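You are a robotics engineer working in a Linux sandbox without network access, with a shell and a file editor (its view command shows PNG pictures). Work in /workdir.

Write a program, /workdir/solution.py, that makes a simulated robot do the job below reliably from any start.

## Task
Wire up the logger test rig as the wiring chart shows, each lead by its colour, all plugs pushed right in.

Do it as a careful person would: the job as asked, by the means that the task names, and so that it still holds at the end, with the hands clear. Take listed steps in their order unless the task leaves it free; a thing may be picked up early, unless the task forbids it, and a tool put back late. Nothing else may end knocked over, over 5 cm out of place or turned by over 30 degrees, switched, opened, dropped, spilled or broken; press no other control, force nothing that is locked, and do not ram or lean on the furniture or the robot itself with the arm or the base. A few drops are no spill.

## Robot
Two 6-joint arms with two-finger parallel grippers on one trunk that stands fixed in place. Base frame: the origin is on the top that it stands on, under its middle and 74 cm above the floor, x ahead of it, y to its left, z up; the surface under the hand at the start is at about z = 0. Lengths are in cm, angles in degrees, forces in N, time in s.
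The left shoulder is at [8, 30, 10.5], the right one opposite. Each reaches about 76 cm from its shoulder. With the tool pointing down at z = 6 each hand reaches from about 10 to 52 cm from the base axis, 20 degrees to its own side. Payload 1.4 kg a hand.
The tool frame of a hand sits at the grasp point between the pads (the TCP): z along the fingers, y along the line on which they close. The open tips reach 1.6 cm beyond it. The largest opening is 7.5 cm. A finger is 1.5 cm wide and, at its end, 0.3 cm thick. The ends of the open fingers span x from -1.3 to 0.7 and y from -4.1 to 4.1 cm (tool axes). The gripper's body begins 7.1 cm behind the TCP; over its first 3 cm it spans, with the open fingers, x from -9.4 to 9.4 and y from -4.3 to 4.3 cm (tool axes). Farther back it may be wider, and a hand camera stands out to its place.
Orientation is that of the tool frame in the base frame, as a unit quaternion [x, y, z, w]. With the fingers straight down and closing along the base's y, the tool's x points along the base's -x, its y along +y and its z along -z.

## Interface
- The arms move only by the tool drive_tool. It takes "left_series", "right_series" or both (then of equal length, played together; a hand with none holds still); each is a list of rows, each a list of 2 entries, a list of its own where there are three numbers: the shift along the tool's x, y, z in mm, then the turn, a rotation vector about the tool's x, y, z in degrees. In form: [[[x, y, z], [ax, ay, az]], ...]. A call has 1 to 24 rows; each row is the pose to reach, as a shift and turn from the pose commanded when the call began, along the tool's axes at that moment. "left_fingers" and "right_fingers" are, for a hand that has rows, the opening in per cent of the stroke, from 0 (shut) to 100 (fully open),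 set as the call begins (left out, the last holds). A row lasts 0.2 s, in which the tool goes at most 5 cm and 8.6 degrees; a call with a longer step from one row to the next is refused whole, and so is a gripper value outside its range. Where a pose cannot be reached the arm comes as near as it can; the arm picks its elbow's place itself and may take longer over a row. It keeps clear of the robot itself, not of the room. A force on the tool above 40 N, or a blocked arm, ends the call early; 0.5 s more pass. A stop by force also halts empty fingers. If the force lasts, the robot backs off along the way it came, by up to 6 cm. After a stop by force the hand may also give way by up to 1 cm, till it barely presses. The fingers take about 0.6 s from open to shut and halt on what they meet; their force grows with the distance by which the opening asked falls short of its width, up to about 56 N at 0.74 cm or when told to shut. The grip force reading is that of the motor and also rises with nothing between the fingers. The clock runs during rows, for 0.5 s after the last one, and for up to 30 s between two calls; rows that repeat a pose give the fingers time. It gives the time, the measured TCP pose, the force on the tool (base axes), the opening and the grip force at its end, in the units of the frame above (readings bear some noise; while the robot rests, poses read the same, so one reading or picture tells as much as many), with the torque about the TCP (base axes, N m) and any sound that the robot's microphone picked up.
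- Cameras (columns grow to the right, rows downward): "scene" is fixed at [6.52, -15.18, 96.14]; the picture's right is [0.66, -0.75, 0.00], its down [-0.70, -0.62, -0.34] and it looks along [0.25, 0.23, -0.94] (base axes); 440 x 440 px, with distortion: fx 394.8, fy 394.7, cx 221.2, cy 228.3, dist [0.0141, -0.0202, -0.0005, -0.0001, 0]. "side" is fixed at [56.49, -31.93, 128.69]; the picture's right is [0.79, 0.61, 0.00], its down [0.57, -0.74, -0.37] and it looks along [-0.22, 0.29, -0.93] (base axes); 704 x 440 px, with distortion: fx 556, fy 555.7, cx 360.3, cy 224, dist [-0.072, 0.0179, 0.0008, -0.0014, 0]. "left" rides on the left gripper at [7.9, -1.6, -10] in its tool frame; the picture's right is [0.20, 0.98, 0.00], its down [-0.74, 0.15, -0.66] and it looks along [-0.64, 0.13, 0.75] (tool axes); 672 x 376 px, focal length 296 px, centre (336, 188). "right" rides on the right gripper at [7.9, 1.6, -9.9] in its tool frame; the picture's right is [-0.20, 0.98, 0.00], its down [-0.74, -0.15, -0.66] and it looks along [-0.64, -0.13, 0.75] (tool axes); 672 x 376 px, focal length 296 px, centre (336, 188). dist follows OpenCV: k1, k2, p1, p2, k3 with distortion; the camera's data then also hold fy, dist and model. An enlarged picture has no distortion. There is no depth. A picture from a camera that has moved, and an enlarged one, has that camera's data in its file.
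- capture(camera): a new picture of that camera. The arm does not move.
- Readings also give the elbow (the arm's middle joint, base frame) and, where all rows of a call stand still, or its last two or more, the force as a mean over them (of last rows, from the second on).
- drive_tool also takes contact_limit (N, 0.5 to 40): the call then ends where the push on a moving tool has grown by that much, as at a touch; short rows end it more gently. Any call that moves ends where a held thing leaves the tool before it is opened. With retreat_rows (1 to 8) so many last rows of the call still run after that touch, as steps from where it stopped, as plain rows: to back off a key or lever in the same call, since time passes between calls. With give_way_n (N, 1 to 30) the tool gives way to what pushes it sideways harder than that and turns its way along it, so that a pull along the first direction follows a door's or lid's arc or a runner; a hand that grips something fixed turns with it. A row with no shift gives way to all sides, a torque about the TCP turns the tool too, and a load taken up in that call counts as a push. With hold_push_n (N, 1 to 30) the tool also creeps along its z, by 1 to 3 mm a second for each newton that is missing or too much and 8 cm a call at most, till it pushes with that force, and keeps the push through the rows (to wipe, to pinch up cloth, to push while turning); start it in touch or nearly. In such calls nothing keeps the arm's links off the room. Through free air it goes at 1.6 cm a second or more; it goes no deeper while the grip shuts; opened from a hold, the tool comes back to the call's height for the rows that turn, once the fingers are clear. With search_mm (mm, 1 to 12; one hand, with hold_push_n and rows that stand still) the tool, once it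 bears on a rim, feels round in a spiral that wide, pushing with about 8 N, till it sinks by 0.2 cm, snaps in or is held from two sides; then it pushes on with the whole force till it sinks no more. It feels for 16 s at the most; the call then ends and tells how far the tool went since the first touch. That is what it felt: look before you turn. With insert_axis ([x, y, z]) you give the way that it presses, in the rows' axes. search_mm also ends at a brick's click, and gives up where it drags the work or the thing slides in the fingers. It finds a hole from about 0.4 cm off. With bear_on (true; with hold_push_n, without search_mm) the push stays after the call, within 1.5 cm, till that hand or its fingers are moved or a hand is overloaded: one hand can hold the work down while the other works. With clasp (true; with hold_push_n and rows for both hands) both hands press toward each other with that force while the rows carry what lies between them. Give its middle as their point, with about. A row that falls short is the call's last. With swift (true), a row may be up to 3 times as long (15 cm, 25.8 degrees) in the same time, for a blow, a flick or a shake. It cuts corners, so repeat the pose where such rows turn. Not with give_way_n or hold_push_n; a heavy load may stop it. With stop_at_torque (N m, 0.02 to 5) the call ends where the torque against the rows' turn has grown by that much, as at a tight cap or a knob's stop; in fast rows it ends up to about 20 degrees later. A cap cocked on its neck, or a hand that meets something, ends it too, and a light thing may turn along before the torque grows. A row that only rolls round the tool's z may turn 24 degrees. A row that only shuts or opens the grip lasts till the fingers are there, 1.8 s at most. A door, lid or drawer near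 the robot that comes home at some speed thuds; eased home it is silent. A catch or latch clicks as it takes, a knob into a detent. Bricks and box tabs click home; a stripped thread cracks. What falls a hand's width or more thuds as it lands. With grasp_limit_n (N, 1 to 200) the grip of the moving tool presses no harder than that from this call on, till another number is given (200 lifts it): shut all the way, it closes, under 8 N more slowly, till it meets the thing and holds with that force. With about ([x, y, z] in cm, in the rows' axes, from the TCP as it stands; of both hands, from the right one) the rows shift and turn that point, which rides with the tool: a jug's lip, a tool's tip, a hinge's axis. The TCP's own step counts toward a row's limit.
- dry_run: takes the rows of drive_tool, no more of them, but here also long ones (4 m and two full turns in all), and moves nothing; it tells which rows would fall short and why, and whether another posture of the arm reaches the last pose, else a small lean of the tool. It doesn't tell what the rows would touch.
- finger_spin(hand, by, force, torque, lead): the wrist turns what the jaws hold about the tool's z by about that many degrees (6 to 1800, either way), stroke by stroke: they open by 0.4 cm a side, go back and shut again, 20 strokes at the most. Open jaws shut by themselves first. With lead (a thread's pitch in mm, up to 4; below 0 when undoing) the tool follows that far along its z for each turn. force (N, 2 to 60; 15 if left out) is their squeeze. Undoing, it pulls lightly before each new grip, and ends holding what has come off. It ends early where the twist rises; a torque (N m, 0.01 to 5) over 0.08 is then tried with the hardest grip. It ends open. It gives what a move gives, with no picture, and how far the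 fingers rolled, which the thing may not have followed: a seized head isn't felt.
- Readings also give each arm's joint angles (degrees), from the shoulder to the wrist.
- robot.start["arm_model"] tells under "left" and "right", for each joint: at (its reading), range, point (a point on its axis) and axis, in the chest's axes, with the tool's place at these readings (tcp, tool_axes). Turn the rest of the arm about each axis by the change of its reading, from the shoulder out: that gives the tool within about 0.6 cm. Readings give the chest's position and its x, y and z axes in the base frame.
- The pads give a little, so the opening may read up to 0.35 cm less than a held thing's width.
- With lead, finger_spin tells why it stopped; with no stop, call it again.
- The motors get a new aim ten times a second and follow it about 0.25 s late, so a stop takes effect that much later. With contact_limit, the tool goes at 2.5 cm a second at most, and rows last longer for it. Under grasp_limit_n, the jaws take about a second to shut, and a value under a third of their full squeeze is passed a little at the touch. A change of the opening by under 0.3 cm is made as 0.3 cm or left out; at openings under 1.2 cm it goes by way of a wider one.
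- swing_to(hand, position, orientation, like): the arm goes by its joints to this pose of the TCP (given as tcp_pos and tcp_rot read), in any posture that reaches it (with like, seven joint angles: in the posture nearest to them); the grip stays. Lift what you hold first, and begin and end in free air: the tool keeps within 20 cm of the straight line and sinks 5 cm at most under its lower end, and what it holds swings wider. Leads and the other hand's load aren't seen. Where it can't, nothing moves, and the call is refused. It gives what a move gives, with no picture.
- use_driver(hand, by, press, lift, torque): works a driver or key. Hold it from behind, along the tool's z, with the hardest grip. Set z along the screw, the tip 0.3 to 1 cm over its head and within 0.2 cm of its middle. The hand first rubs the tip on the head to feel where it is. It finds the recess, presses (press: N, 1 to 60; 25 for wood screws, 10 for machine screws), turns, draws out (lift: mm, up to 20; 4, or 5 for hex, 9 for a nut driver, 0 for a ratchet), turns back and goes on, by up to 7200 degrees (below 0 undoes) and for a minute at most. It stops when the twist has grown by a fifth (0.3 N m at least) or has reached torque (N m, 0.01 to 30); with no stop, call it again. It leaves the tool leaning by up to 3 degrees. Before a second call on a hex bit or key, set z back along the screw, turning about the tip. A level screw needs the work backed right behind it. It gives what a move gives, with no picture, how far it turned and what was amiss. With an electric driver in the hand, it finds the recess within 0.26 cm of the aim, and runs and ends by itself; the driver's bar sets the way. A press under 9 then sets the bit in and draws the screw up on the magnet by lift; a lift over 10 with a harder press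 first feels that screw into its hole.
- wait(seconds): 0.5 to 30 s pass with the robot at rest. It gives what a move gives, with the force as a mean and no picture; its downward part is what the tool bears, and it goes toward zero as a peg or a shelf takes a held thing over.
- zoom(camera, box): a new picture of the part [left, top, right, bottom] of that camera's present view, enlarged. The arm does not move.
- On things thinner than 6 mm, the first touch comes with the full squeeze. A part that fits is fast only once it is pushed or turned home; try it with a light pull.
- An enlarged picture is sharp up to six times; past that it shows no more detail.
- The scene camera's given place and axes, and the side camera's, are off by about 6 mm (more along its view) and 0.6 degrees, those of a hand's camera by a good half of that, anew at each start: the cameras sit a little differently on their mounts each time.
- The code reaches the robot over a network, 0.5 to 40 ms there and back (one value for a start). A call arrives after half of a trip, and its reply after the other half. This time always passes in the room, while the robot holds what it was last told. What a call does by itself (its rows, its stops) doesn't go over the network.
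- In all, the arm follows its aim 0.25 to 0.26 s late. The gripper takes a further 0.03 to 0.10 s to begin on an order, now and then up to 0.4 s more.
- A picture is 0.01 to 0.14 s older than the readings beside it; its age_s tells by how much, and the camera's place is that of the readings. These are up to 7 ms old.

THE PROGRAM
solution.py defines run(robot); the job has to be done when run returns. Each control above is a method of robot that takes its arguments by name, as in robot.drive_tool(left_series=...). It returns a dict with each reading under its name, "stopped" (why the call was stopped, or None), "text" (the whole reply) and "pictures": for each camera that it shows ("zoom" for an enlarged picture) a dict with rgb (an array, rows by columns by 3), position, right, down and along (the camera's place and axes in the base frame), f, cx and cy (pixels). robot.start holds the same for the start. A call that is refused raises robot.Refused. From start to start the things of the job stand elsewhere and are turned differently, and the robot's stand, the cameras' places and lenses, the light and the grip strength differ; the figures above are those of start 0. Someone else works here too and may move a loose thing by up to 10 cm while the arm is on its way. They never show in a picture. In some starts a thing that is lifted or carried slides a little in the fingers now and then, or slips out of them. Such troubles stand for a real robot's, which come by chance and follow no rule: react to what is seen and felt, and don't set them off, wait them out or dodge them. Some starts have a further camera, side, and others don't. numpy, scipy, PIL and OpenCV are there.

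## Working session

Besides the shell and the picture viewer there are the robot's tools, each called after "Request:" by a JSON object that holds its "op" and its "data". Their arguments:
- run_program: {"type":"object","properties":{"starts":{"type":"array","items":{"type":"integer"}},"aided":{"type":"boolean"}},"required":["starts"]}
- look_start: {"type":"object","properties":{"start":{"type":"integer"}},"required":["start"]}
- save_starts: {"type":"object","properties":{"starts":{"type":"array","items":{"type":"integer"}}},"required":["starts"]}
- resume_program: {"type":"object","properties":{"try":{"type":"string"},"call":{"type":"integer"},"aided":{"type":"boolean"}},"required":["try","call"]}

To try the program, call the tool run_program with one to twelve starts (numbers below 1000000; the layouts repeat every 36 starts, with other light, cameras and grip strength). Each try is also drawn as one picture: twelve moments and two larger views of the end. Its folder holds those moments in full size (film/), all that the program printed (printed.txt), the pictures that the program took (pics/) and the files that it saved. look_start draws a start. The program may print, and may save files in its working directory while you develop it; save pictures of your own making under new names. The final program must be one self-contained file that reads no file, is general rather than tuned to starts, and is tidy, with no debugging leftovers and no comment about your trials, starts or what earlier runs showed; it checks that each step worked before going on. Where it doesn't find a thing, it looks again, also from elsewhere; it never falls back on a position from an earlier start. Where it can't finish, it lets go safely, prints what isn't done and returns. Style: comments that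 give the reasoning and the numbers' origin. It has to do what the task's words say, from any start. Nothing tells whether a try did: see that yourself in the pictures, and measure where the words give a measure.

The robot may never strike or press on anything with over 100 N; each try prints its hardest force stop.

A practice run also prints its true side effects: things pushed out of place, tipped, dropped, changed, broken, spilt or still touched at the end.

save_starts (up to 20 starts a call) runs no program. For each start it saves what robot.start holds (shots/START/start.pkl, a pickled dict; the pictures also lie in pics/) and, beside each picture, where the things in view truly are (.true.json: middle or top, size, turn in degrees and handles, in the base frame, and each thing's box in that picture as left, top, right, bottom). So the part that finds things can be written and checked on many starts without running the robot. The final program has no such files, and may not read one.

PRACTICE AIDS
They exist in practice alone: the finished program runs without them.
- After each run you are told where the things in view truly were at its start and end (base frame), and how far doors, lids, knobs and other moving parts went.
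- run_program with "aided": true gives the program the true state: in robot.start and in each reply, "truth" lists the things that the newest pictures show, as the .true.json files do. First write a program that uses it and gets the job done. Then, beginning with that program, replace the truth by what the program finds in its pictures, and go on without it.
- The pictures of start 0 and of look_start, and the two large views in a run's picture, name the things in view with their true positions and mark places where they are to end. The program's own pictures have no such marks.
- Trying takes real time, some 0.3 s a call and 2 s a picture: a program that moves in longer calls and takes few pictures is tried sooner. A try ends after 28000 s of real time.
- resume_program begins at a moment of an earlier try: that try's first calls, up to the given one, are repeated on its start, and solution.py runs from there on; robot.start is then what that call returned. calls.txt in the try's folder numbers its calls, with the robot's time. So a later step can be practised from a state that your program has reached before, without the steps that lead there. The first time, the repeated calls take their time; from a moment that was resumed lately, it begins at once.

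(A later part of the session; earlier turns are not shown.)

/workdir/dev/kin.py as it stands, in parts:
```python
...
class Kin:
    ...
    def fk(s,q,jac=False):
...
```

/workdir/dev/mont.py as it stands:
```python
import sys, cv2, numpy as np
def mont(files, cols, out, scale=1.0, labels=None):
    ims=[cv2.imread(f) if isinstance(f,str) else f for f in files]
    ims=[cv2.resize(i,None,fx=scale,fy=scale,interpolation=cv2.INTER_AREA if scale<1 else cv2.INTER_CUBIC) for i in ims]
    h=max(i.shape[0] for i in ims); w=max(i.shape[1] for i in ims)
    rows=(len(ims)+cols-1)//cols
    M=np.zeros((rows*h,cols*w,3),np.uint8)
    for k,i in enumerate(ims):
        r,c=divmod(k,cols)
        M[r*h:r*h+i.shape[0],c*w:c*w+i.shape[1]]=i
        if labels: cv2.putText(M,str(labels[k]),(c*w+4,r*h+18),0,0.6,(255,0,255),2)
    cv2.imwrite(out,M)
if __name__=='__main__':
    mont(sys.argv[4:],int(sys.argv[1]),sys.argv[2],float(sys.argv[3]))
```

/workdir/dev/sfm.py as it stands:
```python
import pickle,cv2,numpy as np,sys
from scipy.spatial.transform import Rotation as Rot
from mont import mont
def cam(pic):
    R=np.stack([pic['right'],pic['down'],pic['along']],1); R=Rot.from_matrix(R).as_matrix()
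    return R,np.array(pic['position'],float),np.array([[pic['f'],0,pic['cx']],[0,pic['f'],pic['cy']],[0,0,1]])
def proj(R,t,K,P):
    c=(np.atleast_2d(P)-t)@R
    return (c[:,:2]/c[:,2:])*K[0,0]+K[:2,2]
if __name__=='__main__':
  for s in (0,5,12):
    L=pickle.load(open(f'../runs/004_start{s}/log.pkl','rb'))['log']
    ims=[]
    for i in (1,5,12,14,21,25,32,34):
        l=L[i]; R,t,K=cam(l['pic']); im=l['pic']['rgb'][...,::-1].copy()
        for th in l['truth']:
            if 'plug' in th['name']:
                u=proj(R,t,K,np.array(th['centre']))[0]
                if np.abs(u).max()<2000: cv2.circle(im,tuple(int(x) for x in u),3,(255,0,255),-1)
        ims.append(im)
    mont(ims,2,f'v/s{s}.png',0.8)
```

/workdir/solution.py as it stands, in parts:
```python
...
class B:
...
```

View /workdir/dev/v/a.png

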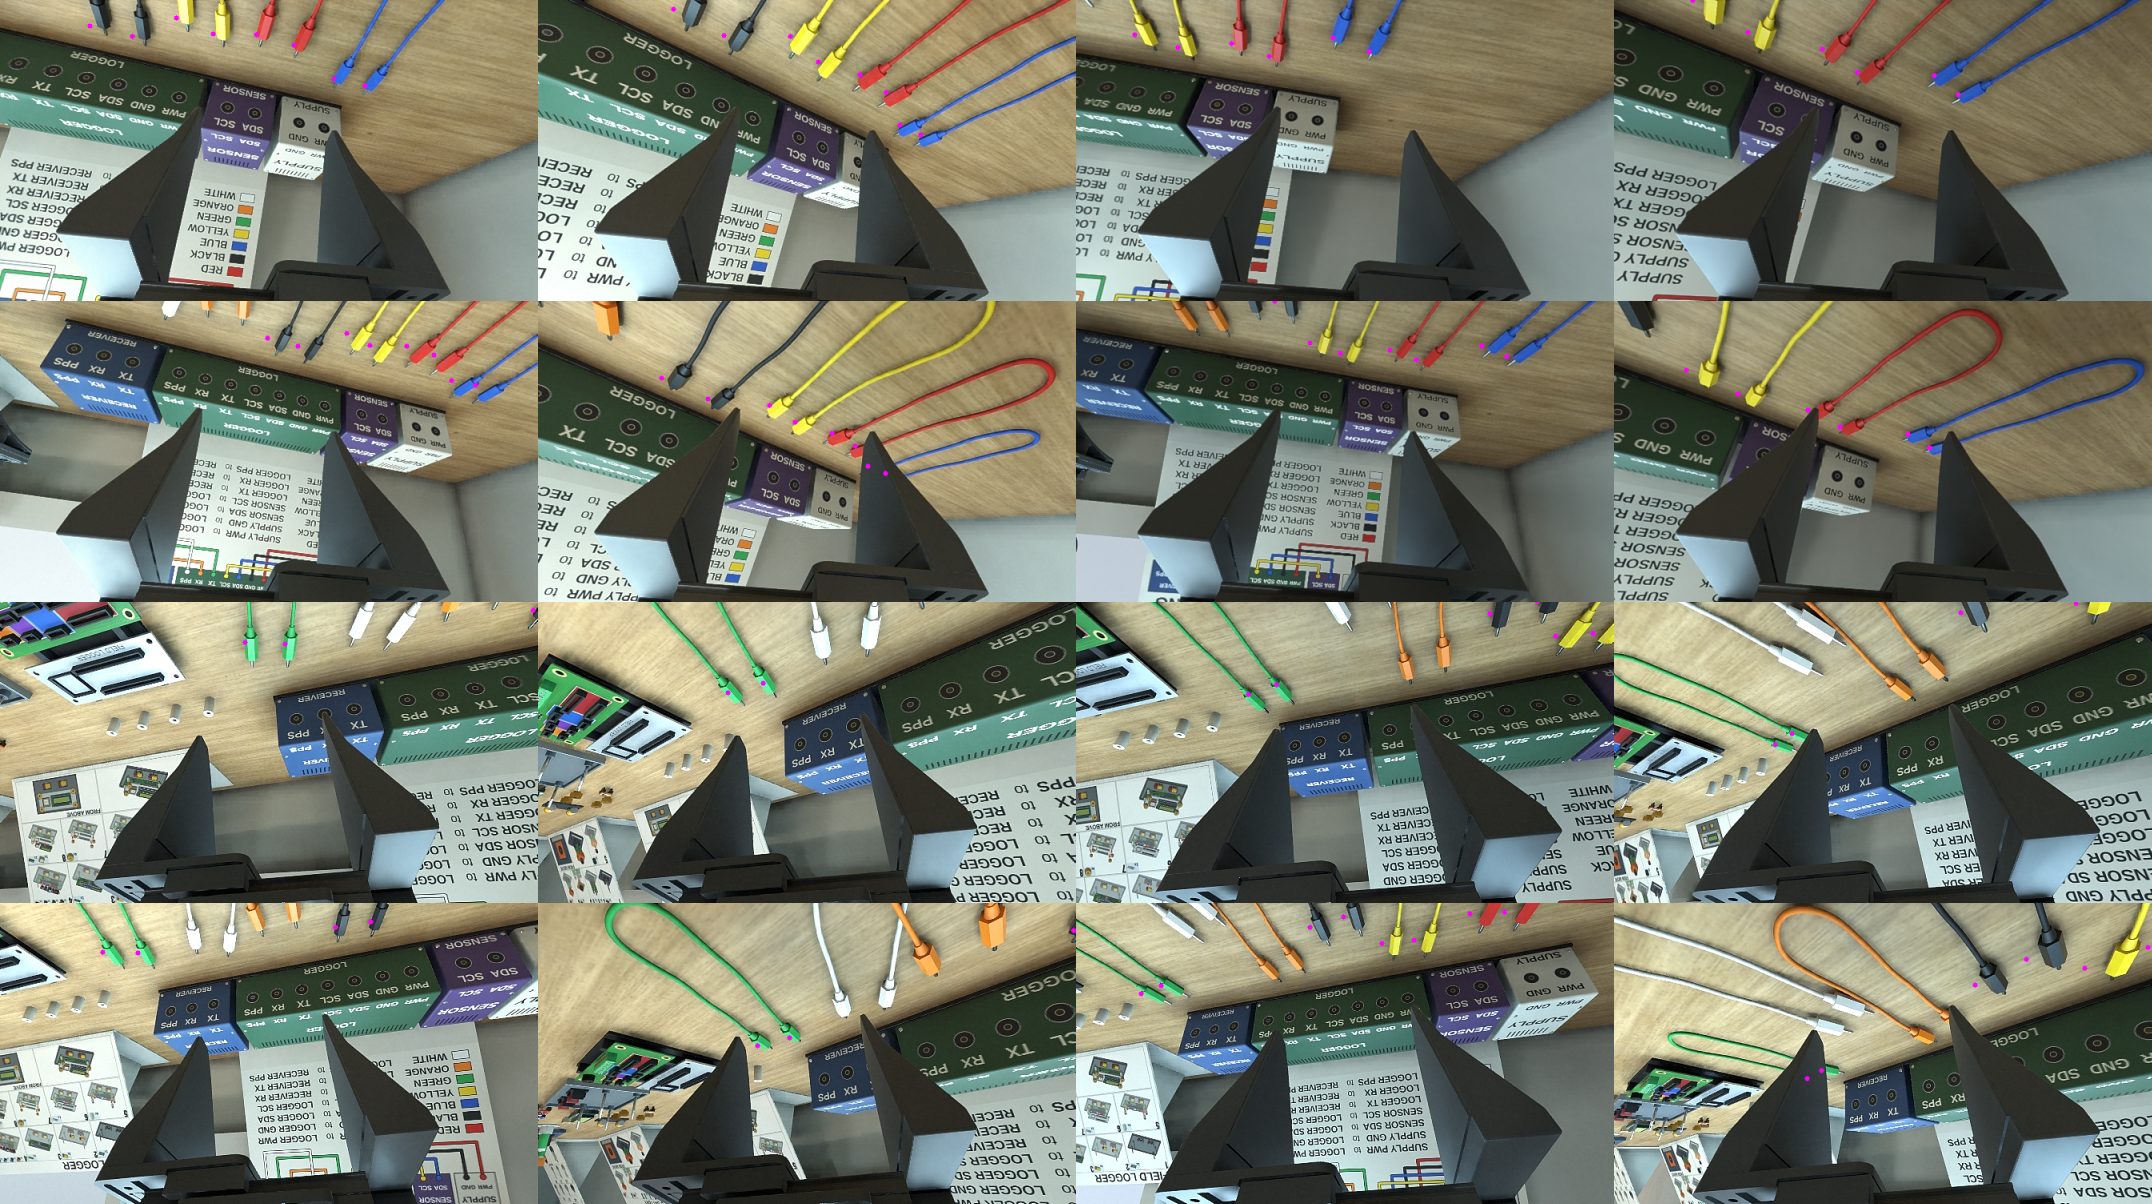

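```bash
cd /workdir/dev; cat > sift_ba.py <<'E'
# dev only: structure from motion to measure the rig and the arms' errors
import pickle,cv2,numpy as np,sys,itertools
from scipy.spatial.transform import Rotation as Rot
from scipy.optimize import least_squares
from scipy.sparse import lil_matrix
from sfm import cam,proj
def fmask(h):
    m=np.full((376,672),255,np.uint8)
    P=[[(252,125),(242,125),(180,205),(80,268),(62,290),(120,376),(570,376),(560,340),(425,155),(405,158),(395,320),(335,320),(325,350),(220,345)]]
    cv2.fillPoly(m,np.array(P),0); m=cv2.erode(m,np.ones((7,7)))
    return m if h=='left' else m[:,::-1].copy()
def run(s):
    L=[l for l in pickle.load(open(f'../runs/004_start{s}/log.pkl','rb'))['log'] if l['box'] is None]
    sift=cv2.SIFT_create(contrastThreshold=0.02,enable_precise_upscale=True)
    F=[]
    for l in L:
        g=cv2.cvtColor(l['pic']['rgb'],cv2.COLOR_RGB2GRAY)
        k,d=sift.detectAndCompute(g,fmask(l['hand'])); d=np.sqrt(d/d.sum(1,keepdims=True))
        F.append((np.array([p.pt for p in k])+0.5,d))
    C=[cam(l['pic']) for l in L]
    par={}
    def find(a):
        while par.setdefault(a,a)!=a: a=par[a]
        return a
    bf=cv2.BFMatcher()
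    for i,j in itertools.combinations(range(len(L)),2):
        m=[a for a,b in bf.knnMatch(F[i][1],F[j][1],k=2) if a.distance<0.7*b.distance]
        if len(m)<25: continue
        a=F[i][0][[x.queryIdx for x in m]]; b=F[j][0][[x.trainIdx for x in m]]
        E,inl=cv2.findEssentialMat(a,b,C[i][2],cv2.RANSAC,0.999,0.7)
        if E is None or inl.sum()<25: continue
        _,R,t,inl=cv2.recoverPose(E[:3],a,b,C[i][2],mask=inl)
        if np.degrees(Rot.from_matrix(R@(C[j][0].T@C[i][0]).T).magnitude())>7: continue
        for x,ok in zip(m,inl[:,0]):
            if ok: par[find((i,x.queryIdx))]=find((j,x.trainIdx))
    T={}
    for a in list(par): T.setdefault(find(a),[]).append(a)
    T=[t for t in T.values() if len(t)>=3 and len({a[0] for a in t})==len(t)]
    P=[];obs=[]
    for t in T:
        A=np.zeros((3,3));b=np.zeros(3)
        for i,k in t:
            R,p,K=C[i]; d=R@np.linalg.solve(K,np.r_[F[i][0][k],1]); d/=np.linalg.norm(d); M=np.eye(3)-np.outer(d,d); A+=M;b+=M@p
        if np.linalg.eigvalsh(A)[0]<0.02: continue
        X=np.linalg.solve(A,b)
        if not 20<X[0]<100: continue
        for i,k in t: obs.append((i,len(P),*F[i][0][k]))
        P.append(X)
    obs=np.array(obs);P=np.array(P); n=len(L)
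    ci=obs[:,0].astype(int);pi=obs[:,1].astype(int)
    R0=np.array([c[0] for c in C]);t0=np.array([c[1] for c in C]);K=C[0][2]
    print(len(P),len(obs),np.bincount(ci))
    d=np.zeros((n,6))
    for it in range(40):
        R=Rot.from_rotvec(d[:,:3]).as_matrix()@R0; t=t0+d[:,3:]
        w=P[pi]-t[ci]; c=np.einsum('nji,nj->ni',R[ci],w)
        r=c[:,:2]/c[:,2:]*K[0,0]+K[:2,2]-obs[:,2:]
        Jp=np.zeros((len(c),2,3)); Jp[:,0,0]=Jp[:,1,1]=K[0,0]/c[:,2]; Jp[:,:,2]=-K[0,0]*c[:,:2]/c[:,2:]**2
        JX=Jp@R[ci].transpose(0,2,1); Jc=np.concatenate([np.cross(JX,w[:,None,:]),-JX],2)
        sc=max(0.5,8*0.7**it); e=np.linalg.norm(r,axis=1); W=1/(1+(e/sc)**2)/0.3**2
        pw=np.r_[np.ones(3)/np.radians(2)**2,np.ones(3)/0.5**2]
        Hcc=np.zeros((n,6,6)); np.add.at(Hcc,ci,np.einsum('n,nki,nkj->nij',W,Jc,Jc)); Hcc+=np.diag(pw)
        Hpp=np.zeros((len(P),3,3)); np.add.at(Hpp,pi,np.einsum('n,nki,nkj->nij',W,JX,JX)); Hpp+=np.eye(3)*1e-2
        Hcp=np.zeros((n,len(P),6,3)); Hcp[ci,pi]=np.einsum('n,nki,nkj->nij',W,Jc,JX)
        gc=np.zeros((n,6)); np.add.at(gc,ci,np.einsum('n,nki,nk->ni',W,Jc,r)); gc+=d*pw
        gp=np.zeros((len(P),3)); np.add.at(gp,pi,np.einsum('n,nki,nk->ni',W,JX,r))
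        Hi=np.linalg.inv(Hpp); B=Hcp.transpose(0,2,1,3).reshape(n*6,-1); BH=(Hcp@Hi[None]).transpose(0,2,1,3).reshape(n*6,-1)
        from scipy.linalg import block_diag
        dc=-np.linalg.solve(block_diag(*Hcc)-BH@B.T,gc.ravel()-BH@gp.ravel())
        dp=-np.einsum('nij,nj->ni',Hi,gp+(B.T@dc).reshape(-1,3))
        d+=dc.reshape(n,6);P+=dp
    print('median err',np.median(e))
    R=Rot.from_rotvec(d[:,:3]).as_matrix()@R0; t=t0+d[:,3:]
    pickle.dump(dict(R=R,t=t,P=P,K=K,n=np.bincount(ci,e<1)),open(f'sfm{s}.pkl','wb'))
    return d
if __name__=='__main__':
    np.set_printoptions(precision=2,suppress=True,linewidth=150)
    for s in (0,5,12):
        d=run(s); d[:,:3]=np.degrees(d[:,:3])
        if s==0: print(d)
E
time python3 sift_ba.py
```

```text
741 3209 [ 56 170 208 122 137 127 124 143  90 106  73  99 174  96  39  62 132 113 102  60 123 172 125  83 162  37  43 125  62  44]
median err 0.15235405828017712
[[-0.07 -1.97  0.8  -0.11  0.39  0.26]
 [-0.64 -1.64  0.77 -0.07 -0.09  0.42]
 [-0.66 -1.53  0.63 -0.23  0.05  0.37]
 [-1.12 -1.01  0.68 -0.27 -0.25  0.14]
 [-1.22 -1.1   0.5  -0.13 -0.57  0.28]
 [-1.39 -0.52  0.76 -0.2  -0.62  0.05]
 [-1.36 -0.67  0.58 -0.19 -0.83  0.07]
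 [-1.28 -0.35  0.74 -0.18 -0.8  -0.03]
 [-1.41 -0.02  0.75 -0.17 -0.93 -0.25]
 [-1.49 -0.3   0.57 -0.24 -1.3   0.35]
 [-1.06 -0.93  0.52 -0.43 -0.49  0.23]
 [-1.6  -0.7   0.83 -0.32 -0.72  0.28]
 [-0.93 -1.29  0.45 -0.3  -0.16  0.2 ]
 [-0.19 -1.82  0.44 -0.29  0.29  0.29]
 [ 0.05 -2.    0.48 -0.17  0.37  0.22]
 [-0.7   2.03 -2.44  0.58  0.2   0.16]
 [-0.71  1.5  -2.45  0.46  0.19  0.13]
 [-0.09  1.47 -2.6   0.23  0.25 -0.33]
 [-0.36  0.78 -2.48  0.19  0.39 -0.41]
 [-0.98  0.45 -1.99  0.73  0.71 -0.12]
 [-0.5   0.36 -2.44  0.21  0.59 -0.4 ]
 [-1.03  0.27 -2.12  0.17  0.66 -0.05]
 [-0.59  0.72 -2.62 -0.21  0.34 -0.24]
 [-0.54 -0.13 -2.27  0.08  0.82 -0.43]
 [-0.77 -0.07 -2.02  0.16  0.61  0.02]
 [-0.88  1.08 -2.39 -0.4  -0.25 -0.1 ]
 [-0.83 -0.29 -2.11  0.79  0.57 -0.31]
 [-0.3   1.05 -2.29  0.14  0.46 -0.42]
 [ 0.06  1.81 -2.4   0.17  0.35 -0.4 ]
 [-0.66  2.2  -2.26 -0.01 -0.22  0.03]]
680 2813 [ 55 125  98 130 109 135 137 151  76  93  77  67 118  97  51  94 142 135  86  83  79 112  80  44 132  42  20 125  85  35]
median err 0.15280130750879756
881 4005 [ 59 135 138  98  99 147 139 195  86 115  95  81 113 127  46 156 167 185 138 119 210 229 114 165 308  32 144 156 160  49]
median err 0.17417417331386284
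real	1m8.147s
user	1m18.840s
sys	0m1.211s
```

```bash
cd /workdir/dev; cat > errmodel.py <<'E'
import pickle,numpy as np,cv2
from scipy.spatial.transform import Rotation as Rot
from scipy.optimize import least_squares
from kin import Kin,J
from sfm import cam
np.set_printoptions(precision=2,suppress=True,linewidth=170)
def gtorque(k,q):
    p,R,Jm,P=k.fk(q,True); A=Jm[3:].T
    # lumped masses: upper arm, forearm, wrist, hand
    pts=[((P[1]+P[2])/2,1.2,2),((P[2]+P[3])/2,1.0,3),((P[3]+P[4])/2,0.45,4),((P[4]+P[5])/2,0.4,5),(p-R[:,2]*10,0.7,6)]
    tau=np.zeros(6)
    for c,m,n in pts:
        for i in range(n): tau[i]+=A[i]@np.cross((c-P[i])/100,[0,0,-9.81*m])
    return tau
for s in (0,5,12):
    D=pickle.load(open(f'../runs/004_start{s}/log.pkl','rb')); L=[l for l in D['log'] if l['box'] is None]
    S=pickle.load(open(f'sfm{s}.pkl','rb'))
    K={h:Kin(D['start'],h) for h in('left','right')}
    Q=[np.array(l['read'][l['hand']+'_joint angles'])[J] for l in L]
    G=[gtorque(K[l['hand']],q) for l,q in zip(L,Q)]
    Jm=[K[l['hand']].fk(q,True) for l,q in zip(L,Q)]
    for mode in ('off','off+sag'):
        def res(x,full=False):
            Rw=Rot.from_rotvec(x[:3]).as_matrix(); out=[]
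            for i,l in enumerate(L):
                if S['n'][i]<35: continue
                o=7+(18 if l['hand']=='right' else 0); dq=x[o:o+6].copy()
                if 'sag' in mode: dq+=x[o+12:o+18]*G[i]
                R,t,_=cam(l['pic']); p=Jm[i][0]; tw=Jm[i][2]@np.radians(dq); dR=Rot.from_rotvec(tw[3:]).as_matrix()
                t=p+tw[:3]+dR@(t-p+R@x[o+9:o+12]); R=dR@R@Rot.from_rotvec(x[o+6:o+9],degrees=True).as_matrix()
                t2=Rw@(S['t'][i]-[30,0,10])*(1+x[6])+[30,0,10]+x[3:6]; R2=Rw@S['R'][i]
                out.append(np.r_[Rot.from_matrix(R2@R.T).as_rotvec(degrees=True),t2-t])
            out=np.array(out)
            if full: return out
            pr=np.r_[np.ones(6)/2,np.ones(3)/0.35,np.ones(3)/0.3,np.ones(6)/1]
            return np.r_[(out/[.15,.15,.15,.06,.06,.06]).ravel(),x[7:]*np.r_[pr,pr]]
        r=least_squares(res,np.zeros(43),loss='soft_l1')
        o=res(r.x,True); print(s,mode,'rms',o.std(0),'world',np.degrees(r.x[:3]),r.x[3:7]*[1,1,1,100])
        print('   L',r.x[7:13],r.x[13:19],r.x[19:25]); print('   R',r.x[25:31],r.x[31:37],r.x[37:43])
    if s==0: print(np.hstack([o[:15],np.array(G)[:15]]))
    x=r.x; Rw=Rot.from_rotvec(x[:3]).as_matrix(); f=lambda t:(t-[30,0,10])@Rw.T*(1+x[6])+[30,0,10]+x[3:6]
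    S2=dict(R=Rw@S['R'],t=f(S['t']),P=f(S['P']),K=S['K']); pickle.dump(S2,open(f'sfm{s}b.pkl','wb'))
E
time python3 errmodel.py
```

```text
0 off rms [0.05 0.07 0.13 0.04 0.04 0.03] world [-0.9   0.08 -2.59] [-0.3  -0.73 -0.39 -2.47]
   L [ 1.56  0.54  0.53 -3.45 -1.09 -0.08] [0.41 0.17 0.13 0.03 0.05 0.08] [-0.  0. -0. -0.  0. -0.]
   R [-1.36  0.6   0.65  0.74  1.92  3.11] [ 0.17 -0.25 -0.26  0.37 -0.33 -0.81] [0. 0. 0. 0. 0. 0.]
0 off+sag rms [0.04 0.04 0.13 0.04 0.04 0.02] world [-0.89 -0.05 -2.59] [-0.35 -0.73 -0.4  -2.55]
   L [ 1.66  0.14  0.5  -3.46 -0.98 -0.01] [ 0.37  0.16  0.1   0.04 -0.03  0.13] [ 0.    0.04  0.01  0.33 -0.26 -0.06]
   R [-1.27  0.27  0.14  0.73  1.99  3.21] [ 0.12 -0.23 -0.25  0.37 -0.4  -0.76] [-0.    0.03  0.1   0.2  -0.12 -0.07]
[[ 0.01  0.02  0.09  0.01  0.03 -0.02  0.    5.03  5.31  0.24  0.01  0.  ]
 [-0.01  0.01  0.11  0.03  0.02  0.01  0.    4.28  5.39  0.36  0.03  0.  ]
 [-0.03  0.03  0.12  0.03  0.02  0.02  0.    3.33  5.58  0.62 -0.   -0.  ]
 [-0.    0.01  0.1   0.02  0.05 -0.02  0.    4.85  5.3   0.55 -0.    0.  ]
 [ 0.06 -0.03 -0.24 -0.08 -0.03 -0.    0.    5.91  5.4   0.32  0.08 -0.  ]
 [-0.05  0.02  0.15  0.05  0.03  0.02  0.    6.65  5.35  0.52  0.01 -0.01]
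 [-0.01 -0.02 -0.15 -0.07 -0.03 -0.01  0.    7.19  5.39  0.32  0.06  0.  ]
 [-0.06  0.05  0.18  0.03  0.03  0.01  0.    7.57  5.57  0.57  0.01 -0.  ]
 [ 0.02  0.05  0.06  0.05  0.06 -0.01  0.    9.05  5.38  0.45 -0.    0.  ]
 [-0.02 -0.   -0.15 -0.06 -0.06  0.02  0.    6.96  5.24  0.38  0.03  0.  ]
 [ 0.01  0.04 -0.06 -0.02 -0.03  0.05  0.    4.13  5.49  0.5   0.01  0.  ]
 [ 0.01 -0.04  0.03  0.01 -0.    0.    0.    4.93  5.3   0.32  0.05 -0.  ]
 [-0.01 -0.01 -0.1  -0.04 -0.04 -0.01  0.    4.32  5.36  0.57 -0.    0.  ]
 [ 0.06 -0.01 -0.06 -0.02 -0.05 -0.01  0.    3.4   5.43  0.62 -0.    0.  ]
 [ 0.08 -0.03 -0.16  0.01 -0.01 -0.05  0.    4.43  5.43  0.38 -0.03  0.  ]]
5 off rms [0.08 0.08 0.11 0.05 0.05 0.03] world [-0.2   0.88 -2.28] [ 0.18 -1.03 -0.81  0.43]
   L [ 2.15  0.67  0.45 -3.08 -0.39 -2.38] [ 0.21  0.05  0.13 -0.06  0.05  0.1 ] [ 0. -0. -0.  0. -0.  0.]
   R [-2.1   0.77  1.08  1.29 -0.15  2.03] [ 0.31 -0.2  -0.02 -0.15  0.03  0.34] [0. 0. 0. 0. 0. 0.]
5 off+sag rms [0.07 0.06 0.11 0.05 0.04 0.02] world [-0.23  0.75 -2.31] [ 0.11 -1.04 -0.81  0.31]
   L [ 2.28  0.21 -0.03 -3.08 -0.3  -2.29] [ 0.19  0.03  0.11 -0.06 -0.01  0.15] [-0.    0.04  0.1   0.19 -0.04 -0.09]
   R [-1.97  0.21  0.91  1.25  0.03  2.16] [ 0.33 -0.16 -0.   -0.13 -0.01  0.37] [-0.    0.05  0.06  0.22 -0.12 -0.07]
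12 off rms [0.09 0.06 0.14 0.05 0.04 0.02] world [ 0.36  0.29 -0.27] [-0.4   0.48 -0.39 -1.71]
   L [0.25 0.52 0.77 0.25 3.07 1.26] [-0.06 -0.03 -0.04 -0.11 -0.01  0.12] [-0.  0. -0.  0.  0.  0.]
   R [ 0.3   0.21  0.79 -1.1  -0.58  1.87] [ 0.52 -0.2  -0.21  0.3  -0.02 -0.64] [0. 0. 0. 0. 0. 0.]
12 off+sag rms [0.08 0.06 0.14 0.05 0.04 0.02] world [ 0.4   0.27 -0.24] [-0.4   0.5  -0.4  -1.73]
   L [0.26 0.38 0.23 0.26 3.12 1.29] [-0.07 -0.02 -0.03 -0.11 -0.01  0.13] [ 0.    0.02  0.1   0.07 -0.26 -0.05]
   R [ 0.33  0.24  0.68 -1.13 -0.61  1.88] [ 0.5  -0.2  -0.21  0.3  -0.05 -0.62] [ 0.   -0.01  0.01  0.12  0.37 -0.11]
real	0m18.267s
user	0m31.853s
sys	0m0.092s
```

```bash
cd /workdir/dev; cat > ortho.py <<'E'
import pickle,numpy as np,cv2
from scipy.spatial.transform import Rotation as Rot
from scipy.optimize import least_squares
from sfm import proj
from sift_ba import fmask
from mont import mont
np.set_printoptions(precision=3,suppress=True,linewidth=170)
def rect(im,R,t,K,O,U,V,w,h,mask=None):
    H=K@R.T@np.stack([U,V,O-t],1); H=np.array([[1,0,-.5],[0,1,-.5],[0,0,1]])@H
    o=cv2.warpPerspective(im,H,(w,h),flags=cv2.INTER_CUBIC|cv2.WARP_INVERSE_MAP)
    if mask is not None:
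        m=cv2.warpPerspective(mask,H,(w,h),flags=cv2.INTER_NEAREST|cv2.WARP_INVERSE_MAP)
        yy,xx=np.mgrid[:h,:w]; z=H[2,0]*xx+H[2,1]*yy+H[2,2]
        return o,(m>0)&(z>0),z
    return o
if __name__=='__main__':
  for s in (0,5,12):
    S=pickle.load(open(f'sfm{s}b.pkl','rb')); P=S['P']
    L=[l for l in pickle.load(open(f'../runs/004_start{s}/log.pkl','rb'))['log'] if l['box'] is None]
    m=(P[:,2]>1)&(P[:,2]<7)&(P[:,0]>38)&(P[:,0]<58)&(np.abs(P[:,1]-3)<28)
    Q=P[m]; best=(0,)
    rng=np.random.default_rng(0)
    for _ in range(3000):
        a,b,c=Q[rng.choice(len(Q),3,replace=False)]; n=np.cross(b-a,c-a); n/=np.linalg.norm(n)
        if abs(n[0])<0.9: continue
        inl=np.abs((Q-a)@n)<0.08
        if inl.sum()>best[0]: best=(inl.sum(),inl)
    Qi=Q[best[1]]; c=Qi.mean(0); n=np.linalg.svd(Qi-c)[2][2]; n*=np.sign(n[0]); print(s,best[0],len(Q),c,n,np.degrees(np.arctan2(n[1],n[0])))
    U=np.cross(n,[0,0,1]);U/=np.linalg.norm(U); V=np.cross(n,U)
    O=c-U*32+V*(c[2]-9); px=1/30
    acc=[];W=[]
    for i,l in enumerate(L):
        o,mk,z=rect(l['pic']['rgb'][...,::-1].copy(),S['R'][i],S['t'][i],S['K'],O,U*px,V*px,1920,300,fmask(l['hand']))
        acc.append(o.astype(np.float32)); W.append(mk/np.maximum(z,1)**6)
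    W=np.array(W); im=(np.array(acc)*W[...,None]).sum(0)/(W.sum(0)[...,None]+1e-30)
    cv2.imwrite(f'v/front{s}.png',im.clip(0,255).astype(np.uint8))
    pickle.dump(dict(O=O,U=U,V=V,n=n),open(f'plane{s}.pkl','wb'))
  mont([f'v/front{s}.png' for s in (0,5,12)],1,'v/a.png')
E
python3 ortho.py
```

```text
0 124 142 [45.002  1.945  4.893] [ 0.998 -0.054 -0.017] -3.1015668213977143
5 106 115 [46.673 -0.355  5.327] [ 0.999 -0.048 -0.023] -2.7322513650533193
12 140 162 [43.814  7.498  5.12 ] [ 1.     0.015 -0.019] 0.8612630355782238/workdir/dev/ortho.py:24: RuntimeWarning: invalid value encountered in divide
  a,b,c=Q[rng.choice(len(Q),3,replace=False)]; n=np.cross(b-a,c-a); n/=np.linalg.norm(n)
```

View /workdir/dev/v/a.png

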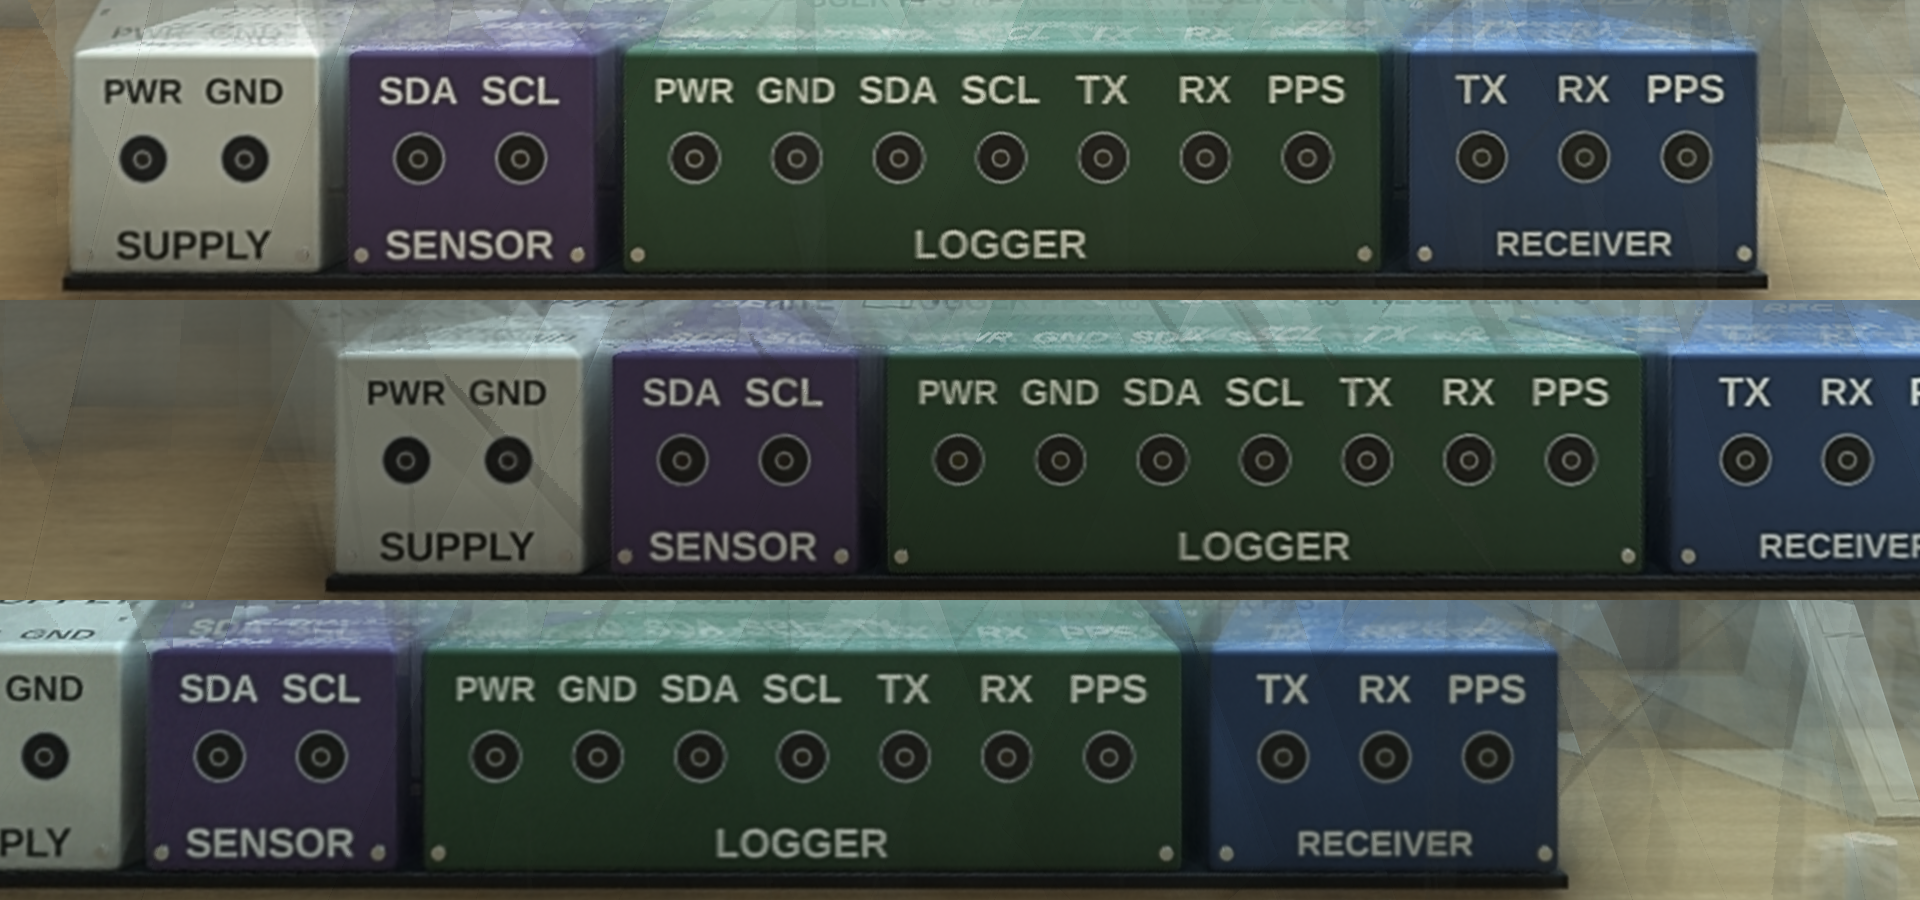

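```bash
cd /workdir/dev; cat > geo.py <<'E'
import pickle,numpy as np,cv2
from scipy.spatial.transform import Rotation as Rot
from scipy.optimize import least_squares
from sfm import proj
from ortho import rect
from sift_ba import fmask
from mont import mont
np.set_printoptions(precision=3,suppress=True,linewidth=170)
ims=[]
for s in (0,5,12):
    S=pickle.load(open(f'sfm{s}b.pkl','rb')); P=S['P']
    m=(P[:,2]<2)&(P[:,0]<43)
    print(np.sort(P[m][:,2]).round(2))
    m=(P[:,2]>6)&(P[:,2]<9)&(P[:,0]>45)&(P[:,0]<56)&(np.abs(P[:,1]-3)<25); print('top',np.median(P[m][:,2]),m.sum())
    L=[l for l in pickle.load(open(f'../runs/004_start{s}/log.pkl','rb'))['log'] if l['box'] is None]
    for i in (0,4,6,19,21):
        if s==0:
            o=rect(L[i]['pic']['rgb'][...,::-1].copy(),S['R'][i],S['t'][i],S['K'],np.array([44,36 if i<15 else 15,0.2]),np.array([0,-1/40,0]),np.array([-1/40,0,0]),1600,480)
            ims.append(o)
mont(ims[:3],1,'v/a.png')
E
python3 geo.py
```

```text
[-1.23 -1.13 -1.07 -0.98 -0.98 -0.95 -0.94 -0.92 -0.87 -0.87 -0.85 -0.85 -0.83 -0.83 -0.83 -0.82 -0.82 -0.81 -0.81 -0.81 -0.81 -0.81 -0.81 -0.8  -0.79 -0.79 -0.79 -0.79
 -0.79 -0.78 -0.78 -0.78 -0.78 -0.78 -0.77 -0.77 -0.76 -0.76 -0.76 -0.76 -0.76 -0.75 -0.74 -0.74 -0.73 -0.73 -0.72 -0.72 -0.71 -0.71 -0.71 -0.71 -0.71 -0.7  -0.7  -0.7
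 -0.7  -0.7  -0.7  -0.7  -0.68 -0.68 -0.68 -0.68 -0.68 -0.67 -0.67 -0.67 -0.66 -0.66 -0.65 -0.65 -0.65 -0.64 -0.64 -0.64 -0.64 -0.64 -0.64 -0.63 -0.63 -0.63 -0.63 -0.62
 -0.62 -0.62 -0.62 -0.62 -0.62 -0.61 -0.61 -0.61 -0.61 -0.61 -0.61 -0.6  -0.6  -0.6  -0.59 -0.59 -0.59 -0.59 -0.58 -0.58 -0.58 -0.57 -0.57 -0.55 -0.54 -0.53 -0.53 -0.53
 -0.52 -0.51 -0.5  -0.48 -0.44 -0.43 -0.36 -0.35 -0.33 -0.32 -0.31 -0.31 -0.3  -0.29 -0.23 -0.22 -0.21 -0.15 -0.11 -0.06 -0.04  0.01  0.01  0.03  0.05  0.06  0.07  0.08
  0.09  0.12  0.17  0.19  0.21  0.22  0.23  0.26  0.37  0.38  0.43  0.53  1.07  1.19  1.23  1.26  1.31  1.32  1.42  1.45  1.48  1.52  1.52  1.54  1.87]
top 6.376066986165197 29
[-1.29 -1.06 -1.03 -0.96 -0.93 -0.92 -0.91 -0.9  -0.88 -0.87 -0.87 -0.85 -0.85 -0.85 -0.83 -0.83 -0.83 -0.83 -0.83 -0.82 -0.82 -0.82 -0.82 -0.82 -0.81 -0.8  -0.8  -0.8
 -0.8  -0.79 -0.79 -0.79 -0.79 -0.79 -0.78 -0.77 -0.77 -0.75 -0.75 -0.75 -0.74 -0.74 -0.74 -0.74 -0.74 -0.74 -0.74 -0.74 -0.73 -0.73 -0.73 -0.73 -0.72 -0.72 -0.72 -0.71
 -0.71 -0.71 -0.71 -0.71 -0.71 -0.71 -0.71 -0.71 -0.71 -0.71 -0.71 -0.7  -0.7  -0.7  -0.7  -0.7  -0.7  -0.69 -0.69 -0.69 -0.69 -0.69 -0.69 -0.68 -0.68 -0.68 -0.67 -0.67
 -0.67 -0.67 -0.67 -0.66 -0.66 -0.66 -0.66 -0.65 -0.65 -0.65 -0.65 -0.65 -0.65 -0.64 -0.64 -0.64 -0.64 -0.64 -0.63 -0.63 -0.63 -0.63 -0.63 -0.63 -0.62 -0.62 -0.62 -0.62
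 -0.62 -0.61 -0.61 -0.6  -0.59 -0.59 -0.59 -0.58 -0.58 -0.58 -0.57 -0.56 -0.56 -0.55 -0.55 -0.55 -0.55 -0.55 -0.54 -0.53 -0.52 -0.52 -0.51 -0.5  -0.5  -0.5  -0.49 -0.46
 -0.42 -0.42 -0.42 -0.39 -0.38 -0.33 -0.33 -0.28 -0.28 -0.17 -0.15 -0.12 -0.11 -0.06 -0.03 -0.01  0.07  0.07  0.08  0.09  0.16  0.17  0.17  0.17  0.2   0.21  0.23  0.24
  0.25  0.26  0.27  0.29  0.31  0.32  0.94  1.06  1.27  1.3   1.32  1.45  1.45  1.56]
top 6.132811071099557 34
[-1.   -0.96 -0.92 -0.89 -0.88 -0.87 -0.86 -0.83 -0.83 -0.78 -0.77 -0.76 -0.76 -0.76 -0.75 -0.75 -0.73 -0.73 -0.73 -0.72 -0.71 -0.69 -0.68 -0.68 -0.67 -0.66 -0.66 -0.65
 -0.64 -0.64 -0.63 -0.63 -0.63 -0.62 -0.62 -0.61 -0.61 -0.58 -0.58 -0.57 -0.56 -0.56 -0.56 -0.56 -0.54 -0.53 -0.53 -0.53 -0.52 -0.47 -0.44 -0.43 -0.42 -0.41 -0.38 -0.37
 -0.31 -0.29 -0.26 -0.25 -0.24 -0.24 -0.24 -0.23 -0.17 -0.15 -0.14 -0.14 -0.1  -0.1  -0.05 -0.02 -0.02  0.01  0.02  0.02  0.03  0.03  0.05  0.07  0.08  0.11  0.12  0.12
  0.15  0.15  0.16  0.18  0.18  0.2   0.21  0.22  0.31  0.34  0.36  0.37  0.39  0.42  0.46  0.48  0.49  0.55  0.55  0.57  0.81  0.81  0.85  0.86  0.93  1.09  1.15  1.16
  1.2   1.2   1.22  1.24  1.24  1.28  1.28  1.29  1.29  1.3   1.32  1.36  1.38  1.42  1.47  1.47  1.49  1.57  1.59  1.62  1.67  1.82  1.83  1.85  1.91]
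top 7.372615704549621 8
```

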